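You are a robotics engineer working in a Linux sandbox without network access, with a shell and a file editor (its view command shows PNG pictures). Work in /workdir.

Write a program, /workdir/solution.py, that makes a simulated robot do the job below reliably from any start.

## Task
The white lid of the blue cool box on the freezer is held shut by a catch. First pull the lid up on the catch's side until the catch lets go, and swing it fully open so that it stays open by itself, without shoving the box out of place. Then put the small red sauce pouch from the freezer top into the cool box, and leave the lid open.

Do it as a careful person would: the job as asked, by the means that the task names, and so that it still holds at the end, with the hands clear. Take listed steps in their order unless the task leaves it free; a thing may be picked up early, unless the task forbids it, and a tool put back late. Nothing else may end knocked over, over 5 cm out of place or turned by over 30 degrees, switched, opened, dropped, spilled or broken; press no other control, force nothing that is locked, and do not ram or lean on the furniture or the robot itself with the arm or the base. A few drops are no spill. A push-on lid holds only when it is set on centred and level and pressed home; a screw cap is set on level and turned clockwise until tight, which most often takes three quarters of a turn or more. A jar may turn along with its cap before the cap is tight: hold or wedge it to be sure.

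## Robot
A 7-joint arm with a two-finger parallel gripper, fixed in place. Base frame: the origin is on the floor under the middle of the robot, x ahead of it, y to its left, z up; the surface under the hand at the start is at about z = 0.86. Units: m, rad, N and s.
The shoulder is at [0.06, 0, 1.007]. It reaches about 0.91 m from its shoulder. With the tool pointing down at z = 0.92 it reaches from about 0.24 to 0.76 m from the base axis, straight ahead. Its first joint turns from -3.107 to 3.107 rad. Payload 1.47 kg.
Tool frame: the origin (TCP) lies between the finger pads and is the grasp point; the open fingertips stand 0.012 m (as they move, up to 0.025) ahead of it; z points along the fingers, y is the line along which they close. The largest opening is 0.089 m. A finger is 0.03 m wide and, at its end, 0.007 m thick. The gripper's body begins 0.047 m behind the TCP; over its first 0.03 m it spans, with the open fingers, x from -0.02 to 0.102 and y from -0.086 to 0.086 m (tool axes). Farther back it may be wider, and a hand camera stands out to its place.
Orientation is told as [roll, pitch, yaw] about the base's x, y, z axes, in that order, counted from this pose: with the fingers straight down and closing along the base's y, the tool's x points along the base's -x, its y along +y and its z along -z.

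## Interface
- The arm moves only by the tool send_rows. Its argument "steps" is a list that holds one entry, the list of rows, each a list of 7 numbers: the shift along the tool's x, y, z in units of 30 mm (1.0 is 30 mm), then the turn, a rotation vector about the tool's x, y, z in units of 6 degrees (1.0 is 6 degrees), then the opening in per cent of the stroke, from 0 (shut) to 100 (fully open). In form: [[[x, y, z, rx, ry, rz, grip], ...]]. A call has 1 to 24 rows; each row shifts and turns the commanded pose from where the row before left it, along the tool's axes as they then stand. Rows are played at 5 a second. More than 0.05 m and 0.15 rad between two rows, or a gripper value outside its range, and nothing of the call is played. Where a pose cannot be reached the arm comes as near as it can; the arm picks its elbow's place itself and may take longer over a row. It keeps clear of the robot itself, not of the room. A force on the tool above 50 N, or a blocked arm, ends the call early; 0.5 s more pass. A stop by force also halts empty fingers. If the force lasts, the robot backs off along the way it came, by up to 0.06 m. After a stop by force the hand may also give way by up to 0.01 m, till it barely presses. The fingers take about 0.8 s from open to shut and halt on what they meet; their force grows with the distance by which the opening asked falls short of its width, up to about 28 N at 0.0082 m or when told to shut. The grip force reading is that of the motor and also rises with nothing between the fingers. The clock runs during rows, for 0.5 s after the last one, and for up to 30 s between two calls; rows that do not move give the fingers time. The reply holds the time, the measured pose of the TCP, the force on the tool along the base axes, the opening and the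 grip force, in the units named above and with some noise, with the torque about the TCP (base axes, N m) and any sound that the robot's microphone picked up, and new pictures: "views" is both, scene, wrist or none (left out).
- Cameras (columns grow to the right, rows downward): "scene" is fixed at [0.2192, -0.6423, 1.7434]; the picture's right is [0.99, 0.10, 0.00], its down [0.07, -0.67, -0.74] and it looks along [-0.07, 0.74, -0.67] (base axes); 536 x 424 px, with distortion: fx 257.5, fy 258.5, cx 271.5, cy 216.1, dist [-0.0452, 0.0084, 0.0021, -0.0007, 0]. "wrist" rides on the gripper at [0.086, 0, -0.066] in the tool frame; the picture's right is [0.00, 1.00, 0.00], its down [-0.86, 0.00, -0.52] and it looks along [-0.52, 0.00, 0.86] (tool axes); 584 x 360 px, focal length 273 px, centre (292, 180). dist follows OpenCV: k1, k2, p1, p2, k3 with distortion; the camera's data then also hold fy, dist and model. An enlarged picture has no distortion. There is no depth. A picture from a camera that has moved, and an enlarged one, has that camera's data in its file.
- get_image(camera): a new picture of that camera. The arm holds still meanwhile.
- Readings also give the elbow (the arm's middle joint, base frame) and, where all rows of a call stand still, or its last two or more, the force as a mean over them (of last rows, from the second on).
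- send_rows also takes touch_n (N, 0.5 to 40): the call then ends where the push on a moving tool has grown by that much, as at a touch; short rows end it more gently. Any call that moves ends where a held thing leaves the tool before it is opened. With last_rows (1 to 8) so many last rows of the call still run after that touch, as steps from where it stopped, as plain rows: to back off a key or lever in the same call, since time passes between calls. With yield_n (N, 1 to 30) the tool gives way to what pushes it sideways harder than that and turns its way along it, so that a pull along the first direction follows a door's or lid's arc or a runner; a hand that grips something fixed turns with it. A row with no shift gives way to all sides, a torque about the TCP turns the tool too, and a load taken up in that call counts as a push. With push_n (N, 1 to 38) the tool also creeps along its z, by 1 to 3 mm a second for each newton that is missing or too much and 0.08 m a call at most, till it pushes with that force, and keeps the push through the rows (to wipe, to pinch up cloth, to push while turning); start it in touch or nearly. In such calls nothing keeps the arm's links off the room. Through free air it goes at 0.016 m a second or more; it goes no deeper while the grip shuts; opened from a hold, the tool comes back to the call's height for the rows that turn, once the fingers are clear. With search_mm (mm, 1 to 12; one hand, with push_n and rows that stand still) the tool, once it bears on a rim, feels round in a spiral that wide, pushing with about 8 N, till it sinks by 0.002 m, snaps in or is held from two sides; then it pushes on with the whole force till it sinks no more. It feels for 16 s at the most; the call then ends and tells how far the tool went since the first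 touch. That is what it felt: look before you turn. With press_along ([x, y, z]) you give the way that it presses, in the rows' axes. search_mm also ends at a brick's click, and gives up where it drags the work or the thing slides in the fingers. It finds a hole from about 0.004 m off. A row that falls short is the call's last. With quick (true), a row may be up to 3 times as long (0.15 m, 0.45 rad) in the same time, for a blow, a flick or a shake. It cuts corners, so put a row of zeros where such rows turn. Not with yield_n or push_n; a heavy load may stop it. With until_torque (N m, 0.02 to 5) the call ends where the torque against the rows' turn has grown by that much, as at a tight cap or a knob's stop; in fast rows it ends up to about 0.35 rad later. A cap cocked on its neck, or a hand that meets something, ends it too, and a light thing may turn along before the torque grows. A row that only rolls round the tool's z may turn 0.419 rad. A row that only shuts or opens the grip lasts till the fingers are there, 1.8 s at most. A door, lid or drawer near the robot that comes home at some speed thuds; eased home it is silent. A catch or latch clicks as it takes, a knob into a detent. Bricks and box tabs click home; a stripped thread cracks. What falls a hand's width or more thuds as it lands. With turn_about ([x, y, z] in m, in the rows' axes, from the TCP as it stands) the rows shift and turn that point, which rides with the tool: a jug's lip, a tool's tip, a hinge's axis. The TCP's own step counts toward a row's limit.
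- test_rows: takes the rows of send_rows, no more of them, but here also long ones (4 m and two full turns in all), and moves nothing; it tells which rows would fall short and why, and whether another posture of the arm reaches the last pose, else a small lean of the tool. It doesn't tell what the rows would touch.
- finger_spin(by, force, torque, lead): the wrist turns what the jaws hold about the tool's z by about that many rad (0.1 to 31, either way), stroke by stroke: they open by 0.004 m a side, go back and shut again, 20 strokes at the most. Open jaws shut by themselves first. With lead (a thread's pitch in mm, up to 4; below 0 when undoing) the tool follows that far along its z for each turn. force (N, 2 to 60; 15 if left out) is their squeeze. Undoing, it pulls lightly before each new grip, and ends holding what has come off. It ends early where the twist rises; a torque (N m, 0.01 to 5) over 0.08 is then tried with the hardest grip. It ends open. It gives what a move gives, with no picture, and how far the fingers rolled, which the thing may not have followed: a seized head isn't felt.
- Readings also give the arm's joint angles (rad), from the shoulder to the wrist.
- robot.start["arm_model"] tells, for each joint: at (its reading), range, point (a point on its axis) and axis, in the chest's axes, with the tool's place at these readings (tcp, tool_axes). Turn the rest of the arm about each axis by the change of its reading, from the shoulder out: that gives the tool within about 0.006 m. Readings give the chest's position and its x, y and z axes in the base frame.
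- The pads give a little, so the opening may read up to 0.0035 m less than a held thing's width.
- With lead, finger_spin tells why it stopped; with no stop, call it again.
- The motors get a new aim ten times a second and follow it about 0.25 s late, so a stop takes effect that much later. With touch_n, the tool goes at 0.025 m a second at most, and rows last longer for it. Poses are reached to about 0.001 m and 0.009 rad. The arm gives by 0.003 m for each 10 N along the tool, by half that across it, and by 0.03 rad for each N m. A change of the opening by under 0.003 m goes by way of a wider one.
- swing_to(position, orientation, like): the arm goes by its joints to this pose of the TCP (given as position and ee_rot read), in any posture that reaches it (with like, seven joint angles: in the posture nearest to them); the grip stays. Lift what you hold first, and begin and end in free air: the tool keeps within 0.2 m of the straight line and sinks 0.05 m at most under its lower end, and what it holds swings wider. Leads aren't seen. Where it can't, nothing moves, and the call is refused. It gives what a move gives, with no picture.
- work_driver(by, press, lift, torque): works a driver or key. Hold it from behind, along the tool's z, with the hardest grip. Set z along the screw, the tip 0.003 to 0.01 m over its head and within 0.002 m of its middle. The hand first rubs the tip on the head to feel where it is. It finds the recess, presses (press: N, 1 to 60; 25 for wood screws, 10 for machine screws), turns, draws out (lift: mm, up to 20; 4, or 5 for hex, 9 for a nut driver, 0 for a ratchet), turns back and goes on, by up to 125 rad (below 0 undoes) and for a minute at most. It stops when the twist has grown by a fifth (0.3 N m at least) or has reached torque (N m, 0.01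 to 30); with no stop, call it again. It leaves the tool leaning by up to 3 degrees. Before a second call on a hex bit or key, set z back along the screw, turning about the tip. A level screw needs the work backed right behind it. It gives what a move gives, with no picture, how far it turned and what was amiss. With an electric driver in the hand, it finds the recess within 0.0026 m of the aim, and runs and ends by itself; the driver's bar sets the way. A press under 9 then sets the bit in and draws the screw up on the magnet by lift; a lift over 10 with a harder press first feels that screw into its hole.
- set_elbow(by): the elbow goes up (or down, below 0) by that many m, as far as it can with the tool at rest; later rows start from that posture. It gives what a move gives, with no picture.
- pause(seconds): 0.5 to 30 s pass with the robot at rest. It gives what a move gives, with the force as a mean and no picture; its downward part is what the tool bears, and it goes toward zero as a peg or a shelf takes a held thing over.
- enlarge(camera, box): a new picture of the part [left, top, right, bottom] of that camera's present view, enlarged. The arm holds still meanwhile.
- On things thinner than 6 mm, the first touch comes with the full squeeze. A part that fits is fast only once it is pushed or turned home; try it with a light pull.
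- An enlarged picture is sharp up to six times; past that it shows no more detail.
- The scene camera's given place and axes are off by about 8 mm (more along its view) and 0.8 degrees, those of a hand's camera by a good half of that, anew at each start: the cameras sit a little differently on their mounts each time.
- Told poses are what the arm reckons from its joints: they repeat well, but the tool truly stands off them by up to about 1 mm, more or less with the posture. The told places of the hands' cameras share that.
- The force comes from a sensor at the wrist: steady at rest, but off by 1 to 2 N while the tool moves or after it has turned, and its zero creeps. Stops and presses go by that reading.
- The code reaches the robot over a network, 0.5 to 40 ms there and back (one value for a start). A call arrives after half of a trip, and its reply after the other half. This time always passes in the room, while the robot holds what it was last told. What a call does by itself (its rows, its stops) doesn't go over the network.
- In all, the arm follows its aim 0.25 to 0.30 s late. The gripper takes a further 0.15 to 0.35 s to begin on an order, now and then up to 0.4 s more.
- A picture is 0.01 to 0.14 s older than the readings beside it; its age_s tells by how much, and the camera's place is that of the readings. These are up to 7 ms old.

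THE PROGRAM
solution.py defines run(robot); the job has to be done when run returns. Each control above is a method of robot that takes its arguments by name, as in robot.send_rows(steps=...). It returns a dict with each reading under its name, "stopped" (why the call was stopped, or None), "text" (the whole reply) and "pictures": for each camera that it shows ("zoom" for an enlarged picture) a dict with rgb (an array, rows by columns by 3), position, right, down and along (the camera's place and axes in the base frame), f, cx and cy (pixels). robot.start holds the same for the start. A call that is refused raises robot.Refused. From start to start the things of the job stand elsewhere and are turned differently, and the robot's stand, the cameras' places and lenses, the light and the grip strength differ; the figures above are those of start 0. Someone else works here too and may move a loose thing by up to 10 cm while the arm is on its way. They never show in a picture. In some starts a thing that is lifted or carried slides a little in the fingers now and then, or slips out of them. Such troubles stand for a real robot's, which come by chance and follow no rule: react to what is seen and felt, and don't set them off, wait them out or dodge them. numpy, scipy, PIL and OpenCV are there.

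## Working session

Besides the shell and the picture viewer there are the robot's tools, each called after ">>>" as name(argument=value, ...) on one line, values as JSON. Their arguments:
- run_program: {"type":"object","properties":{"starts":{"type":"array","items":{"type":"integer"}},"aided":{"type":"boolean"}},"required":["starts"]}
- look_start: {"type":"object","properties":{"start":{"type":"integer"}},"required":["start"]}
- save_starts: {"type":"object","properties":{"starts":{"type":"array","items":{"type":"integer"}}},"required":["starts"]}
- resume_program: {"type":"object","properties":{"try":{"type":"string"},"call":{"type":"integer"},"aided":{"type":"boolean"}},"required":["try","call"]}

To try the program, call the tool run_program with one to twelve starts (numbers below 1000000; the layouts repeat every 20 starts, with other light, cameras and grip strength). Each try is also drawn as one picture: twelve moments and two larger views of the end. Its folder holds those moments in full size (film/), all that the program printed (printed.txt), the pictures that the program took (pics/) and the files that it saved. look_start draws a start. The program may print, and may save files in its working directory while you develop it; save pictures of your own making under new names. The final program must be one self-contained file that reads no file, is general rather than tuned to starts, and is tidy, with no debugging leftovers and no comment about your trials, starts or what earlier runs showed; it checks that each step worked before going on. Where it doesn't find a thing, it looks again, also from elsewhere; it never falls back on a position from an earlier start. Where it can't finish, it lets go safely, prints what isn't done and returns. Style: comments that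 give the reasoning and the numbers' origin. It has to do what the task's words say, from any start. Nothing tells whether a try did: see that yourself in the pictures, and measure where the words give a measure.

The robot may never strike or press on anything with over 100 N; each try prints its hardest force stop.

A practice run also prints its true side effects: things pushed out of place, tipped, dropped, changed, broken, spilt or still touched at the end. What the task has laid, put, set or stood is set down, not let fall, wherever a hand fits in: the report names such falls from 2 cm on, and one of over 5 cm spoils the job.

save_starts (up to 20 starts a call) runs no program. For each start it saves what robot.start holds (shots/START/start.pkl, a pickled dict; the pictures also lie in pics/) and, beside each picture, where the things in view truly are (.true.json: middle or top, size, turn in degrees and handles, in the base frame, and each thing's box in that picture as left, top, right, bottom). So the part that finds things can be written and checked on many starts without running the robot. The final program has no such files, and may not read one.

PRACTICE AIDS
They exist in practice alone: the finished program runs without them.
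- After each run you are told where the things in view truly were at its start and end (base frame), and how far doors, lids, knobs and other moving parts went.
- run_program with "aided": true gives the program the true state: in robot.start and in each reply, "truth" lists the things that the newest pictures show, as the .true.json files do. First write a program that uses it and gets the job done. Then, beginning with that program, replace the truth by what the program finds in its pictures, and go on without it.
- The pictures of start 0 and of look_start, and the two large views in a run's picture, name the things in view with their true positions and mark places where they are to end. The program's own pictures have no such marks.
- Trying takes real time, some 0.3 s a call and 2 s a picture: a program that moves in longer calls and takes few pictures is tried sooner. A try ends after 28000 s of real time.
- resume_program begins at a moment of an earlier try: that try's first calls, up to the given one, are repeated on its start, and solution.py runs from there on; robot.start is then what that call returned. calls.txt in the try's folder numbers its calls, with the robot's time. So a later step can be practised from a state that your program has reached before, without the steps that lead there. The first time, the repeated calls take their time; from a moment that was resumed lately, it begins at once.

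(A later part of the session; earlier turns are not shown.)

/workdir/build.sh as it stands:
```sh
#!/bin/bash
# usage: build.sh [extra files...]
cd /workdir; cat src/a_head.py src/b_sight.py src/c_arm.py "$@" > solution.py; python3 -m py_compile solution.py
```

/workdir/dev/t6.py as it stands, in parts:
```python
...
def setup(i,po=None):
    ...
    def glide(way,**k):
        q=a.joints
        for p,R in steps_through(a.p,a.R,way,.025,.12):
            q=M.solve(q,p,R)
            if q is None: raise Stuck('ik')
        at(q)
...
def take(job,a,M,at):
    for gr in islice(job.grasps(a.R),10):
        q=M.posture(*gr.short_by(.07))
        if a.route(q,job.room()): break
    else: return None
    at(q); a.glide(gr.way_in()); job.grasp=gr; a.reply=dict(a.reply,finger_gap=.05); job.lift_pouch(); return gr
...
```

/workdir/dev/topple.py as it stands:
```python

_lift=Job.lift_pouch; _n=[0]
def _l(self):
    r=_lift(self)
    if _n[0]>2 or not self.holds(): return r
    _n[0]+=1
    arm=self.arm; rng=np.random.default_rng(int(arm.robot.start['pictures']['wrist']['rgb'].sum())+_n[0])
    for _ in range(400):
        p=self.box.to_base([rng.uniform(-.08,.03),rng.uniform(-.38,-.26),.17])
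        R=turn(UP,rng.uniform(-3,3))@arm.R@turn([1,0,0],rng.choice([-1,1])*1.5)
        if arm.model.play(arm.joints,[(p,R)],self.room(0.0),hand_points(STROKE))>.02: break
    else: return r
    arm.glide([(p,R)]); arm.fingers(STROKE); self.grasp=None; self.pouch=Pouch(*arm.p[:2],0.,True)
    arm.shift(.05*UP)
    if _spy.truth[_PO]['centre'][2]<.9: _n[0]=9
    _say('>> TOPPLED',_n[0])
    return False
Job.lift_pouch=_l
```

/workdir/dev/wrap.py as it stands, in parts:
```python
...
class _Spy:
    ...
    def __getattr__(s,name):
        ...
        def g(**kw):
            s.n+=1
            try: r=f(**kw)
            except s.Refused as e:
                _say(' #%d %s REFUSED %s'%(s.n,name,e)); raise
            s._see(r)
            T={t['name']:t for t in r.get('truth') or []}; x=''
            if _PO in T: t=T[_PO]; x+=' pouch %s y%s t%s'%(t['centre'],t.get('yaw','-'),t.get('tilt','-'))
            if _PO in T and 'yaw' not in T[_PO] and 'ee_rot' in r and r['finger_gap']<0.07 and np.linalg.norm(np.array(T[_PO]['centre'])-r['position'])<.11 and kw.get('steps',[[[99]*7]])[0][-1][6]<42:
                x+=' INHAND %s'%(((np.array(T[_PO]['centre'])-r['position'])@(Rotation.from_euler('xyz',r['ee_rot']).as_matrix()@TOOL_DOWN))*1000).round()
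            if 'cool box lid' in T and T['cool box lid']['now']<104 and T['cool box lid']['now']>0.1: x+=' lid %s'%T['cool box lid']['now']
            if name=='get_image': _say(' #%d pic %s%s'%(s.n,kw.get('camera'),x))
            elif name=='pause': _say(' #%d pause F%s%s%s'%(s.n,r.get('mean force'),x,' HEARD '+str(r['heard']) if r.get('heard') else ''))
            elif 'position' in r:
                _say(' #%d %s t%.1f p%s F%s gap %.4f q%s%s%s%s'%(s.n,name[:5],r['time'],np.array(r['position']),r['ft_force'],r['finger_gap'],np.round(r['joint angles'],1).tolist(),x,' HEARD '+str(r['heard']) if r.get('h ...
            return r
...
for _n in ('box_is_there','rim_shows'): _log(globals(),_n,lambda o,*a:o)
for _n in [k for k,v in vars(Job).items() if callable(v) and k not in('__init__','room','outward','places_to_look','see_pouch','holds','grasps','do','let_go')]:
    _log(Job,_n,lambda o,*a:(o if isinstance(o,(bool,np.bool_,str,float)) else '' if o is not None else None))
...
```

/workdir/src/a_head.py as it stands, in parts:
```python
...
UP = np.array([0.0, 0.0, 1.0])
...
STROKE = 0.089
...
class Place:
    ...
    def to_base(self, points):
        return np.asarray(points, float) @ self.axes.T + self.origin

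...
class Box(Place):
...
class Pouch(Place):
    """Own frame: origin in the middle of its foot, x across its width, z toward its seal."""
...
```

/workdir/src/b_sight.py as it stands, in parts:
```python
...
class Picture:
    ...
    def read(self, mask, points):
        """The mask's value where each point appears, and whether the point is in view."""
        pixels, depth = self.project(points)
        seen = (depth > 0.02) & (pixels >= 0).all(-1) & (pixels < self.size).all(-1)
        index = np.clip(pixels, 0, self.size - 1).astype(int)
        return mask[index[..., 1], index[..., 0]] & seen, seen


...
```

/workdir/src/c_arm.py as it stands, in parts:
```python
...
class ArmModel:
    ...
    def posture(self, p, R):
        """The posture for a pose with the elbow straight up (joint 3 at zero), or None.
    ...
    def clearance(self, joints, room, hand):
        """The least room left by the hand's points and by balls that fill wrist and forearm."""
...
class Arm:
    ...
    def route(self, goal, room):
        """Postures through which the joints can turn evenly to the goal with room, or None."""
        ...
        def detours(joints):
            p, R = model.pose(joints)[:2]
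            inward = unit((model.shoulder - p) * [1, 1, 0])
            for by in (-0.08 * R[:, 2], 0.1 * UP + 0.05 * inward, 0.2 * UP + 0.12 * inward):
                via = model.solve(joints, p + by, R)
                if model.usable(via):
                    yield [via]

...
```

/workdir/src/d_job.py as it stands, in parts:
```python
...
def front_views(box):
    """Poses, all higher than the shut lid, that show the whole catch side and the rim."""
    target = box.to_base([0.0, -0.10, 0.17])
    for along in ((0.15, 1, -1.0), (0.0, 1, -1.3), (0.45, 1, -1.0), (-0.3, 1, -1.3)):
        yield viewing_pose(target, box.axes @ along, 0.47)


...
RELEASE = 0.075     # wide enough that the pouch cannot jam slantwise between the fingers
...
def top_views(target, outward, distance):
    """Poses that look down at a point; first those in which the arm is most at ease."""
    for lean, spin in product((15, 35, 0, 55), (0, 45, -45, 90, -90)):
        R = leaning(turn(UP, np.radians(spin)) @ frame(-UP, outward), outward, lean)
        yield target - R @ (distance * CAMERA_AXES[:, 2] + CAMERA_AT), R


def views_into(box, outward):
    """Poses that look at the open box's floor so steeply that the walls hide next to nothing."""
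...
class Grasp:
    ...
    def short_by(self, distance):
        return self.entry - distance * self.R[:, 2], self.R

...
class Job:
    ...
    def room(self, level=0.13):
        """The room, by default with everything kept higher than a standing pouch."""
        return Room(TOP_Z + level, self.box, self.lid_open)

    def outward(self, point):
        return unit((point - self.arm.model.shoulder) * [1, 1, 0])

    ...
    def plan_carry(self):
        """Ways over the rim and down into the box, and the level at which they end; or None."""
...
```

```bash
cd /workdir && python3 - <<'E'
import glob,re,numpy as np
rows=[]
for d in sorted(glob.glob('runs/01[1-9]_*')+glob.glob('runs/020_*')):
    try: L=open(d+'/log.txt').read().splitlines()
    except: continue
    k=0
    for i,l in enumerate(L):
        if l.startswith('>> take_pouch') and l.endswith('True'):
            k+=1
            a=L[i-1]; b=next(x for x in L[i+1:] if 'gap' in x)
            g=lambda x:float(re.search(r'gap (\S+)',x)[1]); h=lambda x:(re.search(r'INHAND \[(.*?)\]',x) or [0,'0 0 999'])[1].split()
            z=float(re.search(r'p\[(.*?)\]',a)[1].split()[2])
            if z>.93: rows.append((int(d.split('start')[1].split('_')[0]),d[5:8],k,g(a)*1000,g(b)*1000,float(h(a)[2]),float(h(b)[2])))
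print(len(rows))
from itertools import groupby
for s,r in groupby(sorted(rows),key=lambda r:r[0]):
    print(s,' '.join('%s.%d:%.1f%s'%(x[1][1:],x[2],x[3],'' if x[6]-x[5]<5 else '->OUT' if x[6]>200 else '->slid%d'%(x[6]-x[5])) for x in r))
E
```

```text
64
24 14.1:7.6->slid98 14.2:7.3
50 14.1:6.8
55 20.1:6.0->OUT 20.2:6.4 20.3:6.4 20.4:5.6 20.5:6.0->slid52
60 14.1:7.6
61 14.1:9.0->slid53 14.2:8.3->slid99 14.3:8.3
62 14.1:6.7 15.1:6.3 15.2:6.3 16.1:6.7 17.1:6.3 17.2:6.1 18.1:6.3 19.1:6.7 20.1:6.7
63 14.1:7.2
64 14.1:6.8
65 14.1:7.6 14.2:6.0 20.1:6.4
66 14.1:5.4
67 14.1:6.5
68 14.1:6.4
69 14.1:6.6
70 15.1:6.9 15.2:6.0 16.1:6.9 17.1:6.9 17.2:6.0 18.1:6.9 18.2:5.6 18.3:6.4 18.4:5.6 19.1:6.9 19.2:6.0 20.1:6.9 20.2:5.6 20.3:6.4
71 15.1:8.5 15.2:8.5 16.1:8.8 16.2:8.5 18.1:8.8 18.2:8.5 19.1:8.8 20.1:8.8 20.2:8.5
74 15.1:8.4 15.2:8.4 16.1:8.4->slid68 16.2:8.4 19.1:8.4 20.1:8.4 20.2:8.1->OUT 20.3:8.4->OUT 20.4:8.4->OUT 20.5:8.1->OUT 20.6:8.1
```

```bash
cd /workdir && sed -i "s/'places_to_look','see_pouch'/'places_to_look','see_pouch'/" dev/wrap.py && sed -i 's/\[0\]\[-1\]\[6\]<42/[0][-1][6]<42/' dev/wrap.py && ./build.sh src/d_job.py dev/wrap.py dev/topple.py && python3 -c "import solution"
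```

```text
(no output)
```

>>> run_program(starts=[62,71,70,65,55,72,79,64], aided=true)

```text
start 62: the program ran to its end; ended at 172 s after 114 calls; force stops 0; side effects: none; picture: runs/021_start62/film.png
truly, at the start (base frame, m): cool box lid middle [0.518, -0.127, 1.187], turned to -0.0 degrees (shut 0.0, open 105.0); small chilli sauce pouch middle [0.3, -0.424, 0.92], turned 171.0 degrees; cool box middle [0.52, -0.127, 1.005], turned -45.0 degrees; cool box handle middle [0.613, -0.029, 1.085], turned to -96.0 degrees (shut -96.0, open 96.0)
truly, at the end (base frame, m): cool box lid middle [0.658, 0.014, 1.268], turned to 105.0 degrees (shut 0.0, open 105.0); small chilli sauce pouch middle [0.501, -0.106, 0.901]; cool box middle [0.519, -0.128, 1.005], turned -45.0 degrees
truly, parts that move: cool box lid turns from 0 (shut) to 105 (open) degrees: -0 at the start, -0 to 105 on the way, 105 at the end; cool box handle turns from -96 (shut) to 96 (open) degrees: -96 at the start, -96 to -96 on the way, -96 at the end; left carton flap turns from 0 (shut) to 190 (open) degrees: 234.1 at the start, 234.1 to 234.1 on the way, 234.1 at the end; left freezer lid turns from 0 (shut) to 56 (open) degrees: -0 at the start, -0 to -0 on the way, -0 at the end

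start 71: the program ran to its end; ended at 229 s after 151 calls; force stops 0; side effects: none; picture: runs/021_start71/film.png
truly, at the start (base frame, m): cool box lid middle [0.506, 0.277, 1.187], turned to -0.0 degrees (shut 0.0, open 105.0); small chilli sauce pouch middle [0.378, -0.218, 0.92], turned 174.0 degrees; cool box middle [0.508, 0.278, 1.005], turned 0.0 degrees
truly, at the end (base frame, m): cool box lid middle [0.505, 0.475, 1.268], turned to 105.0 degrees (shut 0.0, open 105.0); small chilli sauce pouch middle [0.511, 0.281, 0.901]; cool box middle [0.508, 0.277, 1.005], turned 0.0 degrees
truly, parts that move: cool box lid turns from 0 (shut) to 105 (open) degrees: -0 at the start, -0 to 105 on the way, 105 at the end; cool box handle turns from -96 (shut) to 96 (open) degrees: -96 at the start, -96 to -96 on the way, -96 at the end; left freezer lid turns from 0 (shut) to 56 (open) degrees: -0 at the start, -0 to -0 on the way, -0 at the end

start 70: the program ran to its end; ended at 273 s after 182 calls; force stops 0; side effects: none; picture: runs/021_start70/film.png
truly, at the start (base frame, m): cool box lid middle [0.456, 0.277, 1.187], turned to -0.0 degrees (shut 0.0, open 105.0); small chilli sauce pouch middle [0.474, -0.259, 0.92], turned -60.0 degrees; cool box middle [0.458, 0.278, 1.005], turned 0.0 degrees
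truly, at the end (base frame, m): cool box lid middle [0.455, 0.475, 1.268], turned to 105.0 degrees (shut 0.0, open 105.0); small chilli sauce pouch middle [0.429, 0.289, 0.901]; cool box middle [0.458, 0.277, 1.005], turned 0.0 degrees
truly, parts that move: cool box lid turns from 0 (shut) to 105 (open) degrees: -0 at the start, -0 to 105 on the way, 105 at the end; cool box handle turns from -96 (shut) to 96 (open) degrees: -96 at the start, -96 to -96 on the way, -96 at the end; left carton flap turns from 0 (shut) to 190 (open) degrees: 234.1 at the start, 234.1 to 234.1 on the way, 234.1 at the end; front carton flap turns from 0 (shut) to 190 (open) degrees: 255.9 at the start, 255.9 to 255.9 on the way, 255.9 at the end; left freezer lid turns from 0 (shut) to 56 (open) degrees: -0 at the start, -0 to -0 on the way, -0 at the end

start 65: the program ran to its end; ended at 179 s after 115 calls; force stops 0; side effects: small chilli sauce pouch was let fall 3 cm into its place; picture: runs/021_start65/film.png
truly, at the start (base frame, m): cool box lid middle [0.456, 0.427, 1.187], turned to -0.0 degrees (shut 0.0, open 105.0); small chilli sauce pouch middle [0.511, 0.252, 0.92], turned 4.0 degrees; cool box middle [0.458, 0.428, 1.005], turned 0.0 degrees
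truly, at the end (base frame, m): cool box lid middle [0.455, 0.625, 1.268], turned to 105.0 degrees (shut 0.0, open 105.0); cool box middle [0.458, 0.427, 1.005], turned 0.0 degrees
truly, parts that move: cool box lid turns from 0 (shut) to 105 (open) degrees: -0 at the start, -0 to 105 on the way, 105 at the end; left freezer lid turns from 0 (shut) to 56 (open) degrees: -0 at the start, -0 to -0 on the way, -0 at the end; left chest thermostat dial turns from 0 (shut) to 180 (open) degrees: 90 at the start, 90 to 90 on the way, 90 at the end; cool box handle turns from -96 (shut) to 96 (open) degrees: -96 at the start, -96 to -96 on the way, -96 at the end; left carton flap turns from 0 (shut) to 190 (open) degrees: 234.1 at the start, 234.1 to 234.1 on the way, 234.1 at the end

start 55: the program ran to its end; ended at 172 s after 115 calls; force stops 0; side effects: none; picture: runs/021_start55/film.png
truly, at the start (base frame, m): cool box lid middle [0.233, 0.553, 1.187], turned to -0.0 degrees (shut 0.0, open 105.0); small chilli sauce pouch middle [0.572, 0.145, 0.92], turned 152.0 degrees; cool box middle [0.233, 0.555, 1.005], turned 45.0 degrees
truly, at the end (base frame, m): cool box lid middle [0.092, 0.693, 1.268], turned to 105.0 degrees (shut 0.0, open 105.0); small chilli sauce pouch middle [0.21, 0.544, 0.901]; cool box middle [0.234, 0.555, 1.005], turned 45.0 degrees
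truly, parts that move: cool box lid turns from 0 (shut) to 105 (open) degrees: -0 at the start, -0 to 105 on the way, 105 at the end; cool box handle turns from -96 (shut) to 96 (open) degrees: -96 at the start, -96 to -96 on the way, -96 at the end; left carton flap turns from 0 (shut) to 190 (open) degrees: 234.1 at the start, 234.1 to 234.1 on the way, 234.1 at the end

start 72: the program ran to its end; ended at 225 s after 151 calls; force stops 0; side effects: small chilli sauce pouch was let fall 2 cm into its place; picture: runs/021_start72/film.png
truly, at the start (base frame, m): cool box lid middle [0.506, 0.327, 1.187], turned to -0.0 degrees (shut 0.0, open 105.0); small chilli sauce pouch middle [0.501, -0.262, 0.92], turned 157.0 degrees; cool box middle [0.508, 0.328, 1.005], turned 0.0 degrees
truly, at the end (base frame, m): cool box lid middle [0.505, 0.525, 1.268], turned to 105.0 degrees (shut 0.0, open 105.0); small chilli sauce pouch middle [0.485, 0.326, 0.901]; cool box middle [0.508, 0.327, 1.005], turned 0.0 degrees
truly, parts that move: cool box lid turns from 0 (shut) to 105 (open) degrees: -0 at the start, -0 to 105 on the way, 105 at the end; cool box handle turns from -96 (shut) to 96 (open) degrees: -96 at the start, -96 to -96 on the way, -96 at the end; left carton flap turns from 0 (shut) to 190 (open) degrees: 234.1 at the start, 234.1 to 234.1 on the way, 234.1 at the end; front carton flap turns from 0 (shut) to 190 (open) degrees: 255.9 at the start, 255.9 to 255.9 on the way, 255.9 at the end; left freezer lid turns from 0 (shut) to 56 (open) degrees: -0 at the start, -0 to -0 on the way, -0 at the end

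start 79: the program ran to its end; ended at 102 s after 66 calls; force stops 0; side effects: chilli pouch was dropped, not set down; small chilli sauce pouch was let fall 9 cm into its place; picture: runs/021_start79/film.png
truly, at the start (base frame, m): cool box lid middle [0.303, 0.483, 1.187], turned to -0.0 degrees (shut 0.0, open 105.0); small chilli sauce pouch middle [0.361, 0.258, 0.92], turned -40.0 degrees; cool box middle [0.304, 0.484, 1.005], turned 45.0 degrees
truly, at the end (base frame, m): cool box lid middle [0.162, 0.623, 1.268], turned to 105.0 degrees (shut 0.0, open 105.0); small chilli sauce pouch middle [0.403, 0.286, 0.92]; cool box middle [0.304, 0.484, 1.005], turned 45.0 degrees; cool box handle middle [0.206, 0.578, 1.085], turned to -96.0 degrees (shut -96.0, open 96.0)
truly, parts that move: cool box lid turns from 0 (shut) to 105 (open) degrees: -0 at the start, -0 to 105 on the way, 105 at the end; cool box handle turns from -96 (shut) to 96 (open) degrees: -96 at the start, -96 to -96 on the way, -96 at the end
not done: the arm cannot get in front of the box

start 64: the program ran to its end; ended at 132 s after 78 calls; force stops 0; side effects: chilli pouch was dropped, not set down; small chilli sauce pouch was let fall 8 cm into its place; picture: runs/021_start64/film.png
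truly, at the start (base frame, m): cool box lid middle [0.589, -0.127, 1.187], turned to -0.0 degrees (shut 0.0, open 105.0); small chilli sauce pouch middle [0.338, -0.432, 0.92], turned 49.0 degrees; cool box middle [0.59, -0.127, 1.005], turned -45.0 degrees; cool box handle middle [0.684, -0.029, 1.085], turned to -96.0 degrees (shut -96.0, open 96.0)
truly, at the end (base frame, m): cool box lid middle [0.729, 0.014, 1.268], turned to 105.0 degrees (shut 0.0, open 105.0); small chilli sauce pouch middle [0.433, -0.365, 0.92]; cool box middle [0.59, -0.128, 1.005], turned -45.0 degrees; cool box handle middle [0.684, -0.029, 1.085], turned to -96.0 degrees (shut -96.0, open 96.0)
truly, parts that move: cool box lid turns from 0 (shut) to 105 (open) degrees: -0 at the start, -0 to 105 on the way, 105 at the end; cool box handle turns from -96 (shut) to 96 (open) degrees: -96 at the start, -96 to -96 on the way, -96 at the end; left carton flap turns from 0 (shut) to 190 (open) degrees: 234.1 at the start, 234.1 to 234.1 on the way, 234.1 at the end; left freezer lid turns from 0 (shut) to 56 (open) degrees: -0 at the start, -0 to -0 on the way, -0 at the end
not done: the arm cannot get in front of the box
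```

```bash
cd /workdir && for s in 79 64; do grep -B4 -A22 TOPPLED runs/021_start$s/log.txt | sed -E 's/ y- t-//; s/ pouch.*//' | cut -c1-170; echo; done; python3 dev/sum.py 021 | cut -c1-420
```

```text
>> lift_pouch (0.0s) True
 #53 send_ t86.1 p[0.444 0.251 1.031] F[-0.3, 1.2, -0.3] gap 0.0060 q[0.3, 0.6, -0.2, 1.4, 1.0, 2.2, -0.8]
 #54 send_ t88.2 p[0.444 0.251 1.03 ] F[-0.5, 0.5, 0.8] gap 0.0883 q[0.3, 0.6, -0.2, 1.4, 0.9, 2.2, -0.8]
 #55 send_ t89.4 p[0.444 0.251 1.081] F[-0.4, 0.5, 0.8] gap 0.0883 q[0.2, 0.6, -0.2, 1.3, 1.0, 2.3, -0.7]
>> TOPPLED 1
 #56 swing t91.5 p[0.339 0.342 1.213] F[-0.5, 0.6, 0.9] gap 0.0883 q[0.7, 0.2, -0.1, 1.2, 0.5, 2.0, -0.4]
 #57 swing t92.8 p[0.219 0.317 1.446] F[0.4, -0.9, 0.7] gap 0.0883 q[1.1, -0.3, 0.0, 1.0, 0.0, 1.8, -0.0]
 #58 swing t94.2 p[0.253 0.387 1.36 ] F[0.4, -0.4, 0.8] gap 0.0883 q[1.0, -0.3, 0.0, 1.5, 0.0, 1.4, -0.0]
 #59 swing t95.4 p[0.273 0.425 1.246] F[-0.2, -0.2, 0.8] gap 0.0883 q[1.1, -0.4, -0.0, 1.9, -0.0, 1.0, 0.0]
 #60 pause F[-0.05, -0.24, 0.9]
 #61 pic wrist
 #62 swing t98.4 p[0.299 0.479 1.235] F[-0.2, -0.6, 0.3] gap 0.0883 q[1.1, -0.1, 0.0, 1.5, -0.0, 1.3, -0.0]
 #63 swing t99.6 p[0.322 0.525 1.198] F[-0.7, 0.1, 0.3] gap 0.0883 q[1.1, 0.3, 0.0, 1.1, -0.0, 1.5, 0.0]
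 #64 pause F[-0.47, 0.1, 0.48]
 #65 pic wrist
>>
>> stow_pouch (0.9s) False
 #66 send_ t102.0 p[0.321 0.525 1.198] F[-0.3, 0.1, 0.5] gap 0.0883 q[1.1, 0.3, 0.0, 1.1, -0.0, 1.5, 0.0]

>> lift_pouch (0.0s) True
 #63 send_ t114.3 p[ 0.381 -0.365  1.03 ] F[-1.2, 0.6, -3.7] gap 0.0059 q[-1.2, -0.0, -0.2, 2.4, 1.7, 1.4, 2.3]
 #64 send_ t116.7 p[ 0.381 -0.365  1.03 ] F[-1.5, 0.4, -2.2] gap 0.0887 q[-1.2, -0.0, -0.2, 2.4, 1.7, 1.4, 2.3]
 #65 send_ t117.8 p[ 0.381 -0.364  1.08 ] F[-1.0, 0.5, -2.4] gap 0.0887 q[-1.2, -0.1, -0.2, 2.4, 1.6, 1.4, 2.5]
>> TOPPLED 1
 #66 swing t119.4 p[ 0.462 -0.262  1.167] F[-0.4, 0.6, -1.2] gap 0.0887 q[-1.0, -0.2, -0.1, 2.0, 1.2, 1.5, 1.8]
 #67 swing t120.8 p[ 0.482 -0.171  1.241] F[0.9, 0.4, -0.5] gap 0.0887 q[-0.7, -0.2, -0.1, 1.7, 0.8, 1.6, 1.2]
 #68 swing t122.3 p[ 0.465 -0.114  1.33 ] F[1.1, -0.3, 0.0] gap 0.0887 q[-0.5, -0.2, -0.0, 1.4, 0.4, 1.7, 0.6]
 #69 swing t123.8 p[ 0.413 -0.084  1.445] F[1.3, 0.1, 1.0] gap 0.0887 q[-0.2, -0.3, 0.0, 1.0, 0.0, 1.8, -0.0]
 #70 swing t125.1 p[ 0.489 -0.102  1.359] F[0.9, -0.1, 1.0] gap 0.0887 q[-0.2, -0.3, 0.0, 1.4, 0.0, 1.4, 0.0]
 #71 swing t126.4 p[ 0.529 -0.112  1.246] F[1.1, -0.2, 0.8] gap 0.0887 q[-0.2, -0.4, 0.0, 1.9, -0.0, 1.0, 0.0]
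 #72 pause F[0.98, -0.28, 0.93]
 #73 pic wrist
 #74 swing t128.7 p[ 0.59  -0.127  1.235] F[1.2, -0.2, 0.7] gap 0.0887 q[-0.2, -0.0, 0.0, 1.5, -0.0, 1.3, 0.0]
 #75 swing t129.9 p[ 0.638 -0.139  1.198] F[0.7, -0.1, 0.1] gap 0.0887 q[-0.2, 0.3, 0.0, 1.1, -0.0, 1.5, 0.0]
 #76 pause F[0.6, -0.08, 0.47]
 #77 pic wrist
>>
>> stow_pouch (0.9s) False
 #78 send_ t132.3 p[ 0.638 -0.139  1.198] F[0.7, -0.2, 0.4] gap 0.0887 q[-0.2, 0.3, 0.0, 1.1, -0.0, 1.5, 0.0]

021_start55 touch lift find take raise pouch=F find take raise set put pouch=T | #49 hand[-4, 0, 22]; #91 hand[-24, 1, 30]; #93 hand[-22, 0, 37]; #96 hand[-17, 2, 43]; #98 hand[-20, 0, 38]; #111 REFUSED it found no way there; nothing moved
021_start62 touch lift find take raise pouch=F find take raise set put pouch=T | #11 REFUSED it found no way there; nothing moved; #54 hand[-2, 0, 22]; #91 hand[-22, 0, 30]; #93 hand[-19, 0, 36]; #96 hand[-18, -1, 37]; #98 hand[-18, -2, 36]
021_start64 touch lift find take raise pouch=F | #61 hand[-1, 0, 22]
021_start65 touch lift find take raise pouch=F find take raise set put pouch=T | #50 hand[0, 3, 26]; #52 hand[0, -1, 31]; #91 hand[17, 0, 11]; #96 hand[18, 0, 14]; #98 hand[18, 1, 14]
021_start70 touch lift find take raise pouch=F find take raise pouch=F find take raise pouch=F find take raise set put pouch=T | #50 hand[0, -1, 22]; #88 hand[1, 3, 22]; #121 hand[1, 1, 22]; #159 hand[-19, 1, 37]; #164 hand[-17, 4, 41]; #166 hand[-19, 4, 38]
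021_start71 touch lift find take raise pouch=F find take raise pouch=F find take raise set put pouch=T | #10 REFUSED it found no way there; nothing moved; #52 hand[0, -1, 22]; #89 hand[-1, 0, 23]; #128 hand[18, -1, 29]; #133 hand[17, -2, 35]; #135 hand[17, -3, 34]
021_start72 touch lift find take raise pouch=F find take raise pouch=F find take raise set put pouch=T | #50 hand[3, -1, 22]; #89 hand[5, 0, 22]; #128 hand[-17, -1, 28]; #133 hand[-13, -3, 33]; #135 hand[-14, -3, 33]
021_start79 touch lift find take raise pouch=F | #51 hand[-1, -1, 21]
```

```bash
cd /workdir && cat > dev/t17.py <<'E'
# routes between all the stations of the job
exec(open('dev/t6.py').read().split("\nif __name__")[0])
from multiprocessing import Pool
from collections import Counter
def one(k):
    rng=np.random.default_rng(k); i=k%20; C=Counter()
    job,a,M,at=setup(i)
    if k>=20:
        job.box=Box(*(job.box.numbers+[*rng.uniform(-.05,.05,2),rng.uniform(-.15,.15)]))
    box=job.box; a.opening=STROKE
    def ok(views,room,margin=.025):
        for p,R in views:
            g=M.posture(p,R)
            if g is not None and M.clearance(g,room,a.hand)>margin: yield g
    def go(name,q,views,room):
        at(q); good=any(a.route(g,room) for g in ok(views,room)); C[name+(' ok' if good else ' FAIL')]+=1
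    ins=list(ok(views_into(box,job.outward(box.origin)),job.room()))
    C['n in %d'%len(ins)]+=1
    fronts=list(islice(ok(front_views(box),job.room()),1))
    for q in ins[:3]: go('in>front',q,front_views(box),job.room())
    for q in fronts: go('front>in',q,views_into(box,job.outward(box.origin)),job.room())
    for _ in range(2):
        job.pouch=Pouch(*box.to_base([rng.uniform(-.12,.12),rng.uniform(-.6,-.17),0])[:2],rng.uniform(0,7),rng.random()<.4)
        t=job.pouch.middle
        for q in fronts: go('front>top',q,top_views(t,job.outward(t),.38),job.room(.16))
        tops=list(islice(ok(top_views(t,job.outward(t),.38),job.room(.16)),1))
        for q in tops:
            go('top>in',q,views_into(box,job.outward(box.origin)),job.room()); at(q)
            gr=take(job,a,M,at)
            if gr is None: C['nograsp']+=1; continue
            lifted=a.joints; w=job.plan_carry(); a.opening=STROKE
            pre=M.posture(*gr.short_by(.07))
            go('pre>front',pre,front_views(box),job.room())
            go('lifted>in',lifted,views_into(box,job.outward(box.origin)),job.room())
            go('lifted>front',lifted,front_views(box),job.room())
            if w:
                at(lifted); a.glide(w[0]); h=a.joints; a.opening=RELEASE
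                go('hover>in',h,views_into(box,job.outward(box.origin)),job.room()); a.opening=STROKE
                go('hover>front',h,front_views(box),job.room())
            else: C['noplan']+=1
    return C
T=Counter()
for c in Pool(2).map(one,range(int(sys.argv[1]))): T+=c
for k in sorted(T): print(k,T[k])
E
time timeout 570 python3 dev/t17.py 60; grep -m3 -E '#[234] ' runs/021_start62/log.txt | cut -c1-140
```

```text
front>in ok 60
front>top ok 120
hover>front ok 117
hover>in ok 117
in>front FAIL 13
in>front ok 166
lifted>front ok 119
lifted>in ok 119
n in 2 1
n in 3 5
n in 4 25
n in 5 29
nograsp 1
noplan 2
pre>front ok 119
top>in ok 120
 #2 send_ t2.6 p[0.269 0.    1.344] F[0.2, 0.1, -0.1] gap 0.0888 q[1.2, -0.5, -0.4, 1.2, -0.3, 2.4, -2.6] pouch [0.3, -0.424, 0.92] y171.0 t
 #3 pause F[0.36, -0.2, -0.54] pouch [0.3, -0.424, 0.92] y171.0 t0
 #4 pic wrist pouch [0.3, -0.424, 0.92] y171.0 t0
real	1m39.320s
user	3m12.491s
sys	0m0.220s
```

```bash
cd /workdir && python3 - <<'E'
s=open('src/c_arm.py').read()
a='''            for by in (-0.08 * R[:, 2], 0.1 * UP + 0.05 * inward, 0.2 * UP + 0.12 * inward):
'''
b='''            for by in (-0.08 * R[:, 2], 0.1 * UP + 0.05 * inward, 0.2 * UP + 0.12 * inward,
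                       0.12 * UP + 0.2 * inward):
'''
assert a in s
open('src/c_arm.py','w').write(s.replace(a,b))
E
time timeout 570 python3 dev/t17.py 60
```

```text
front>in ok 60
front>top ok 120
hover>front ok 117
hover>in ok 117
in>front ok 179
lifted>front ok 119
lifted>in ok 119
n in 2 1
n in 3 5
n in 4 25
n in 5 29
nograsp 1
noplan 2
pre>front ok 119
top>in ok 120
real	1m40.928s
user	3m13.905s
sys	0m0.142s
```

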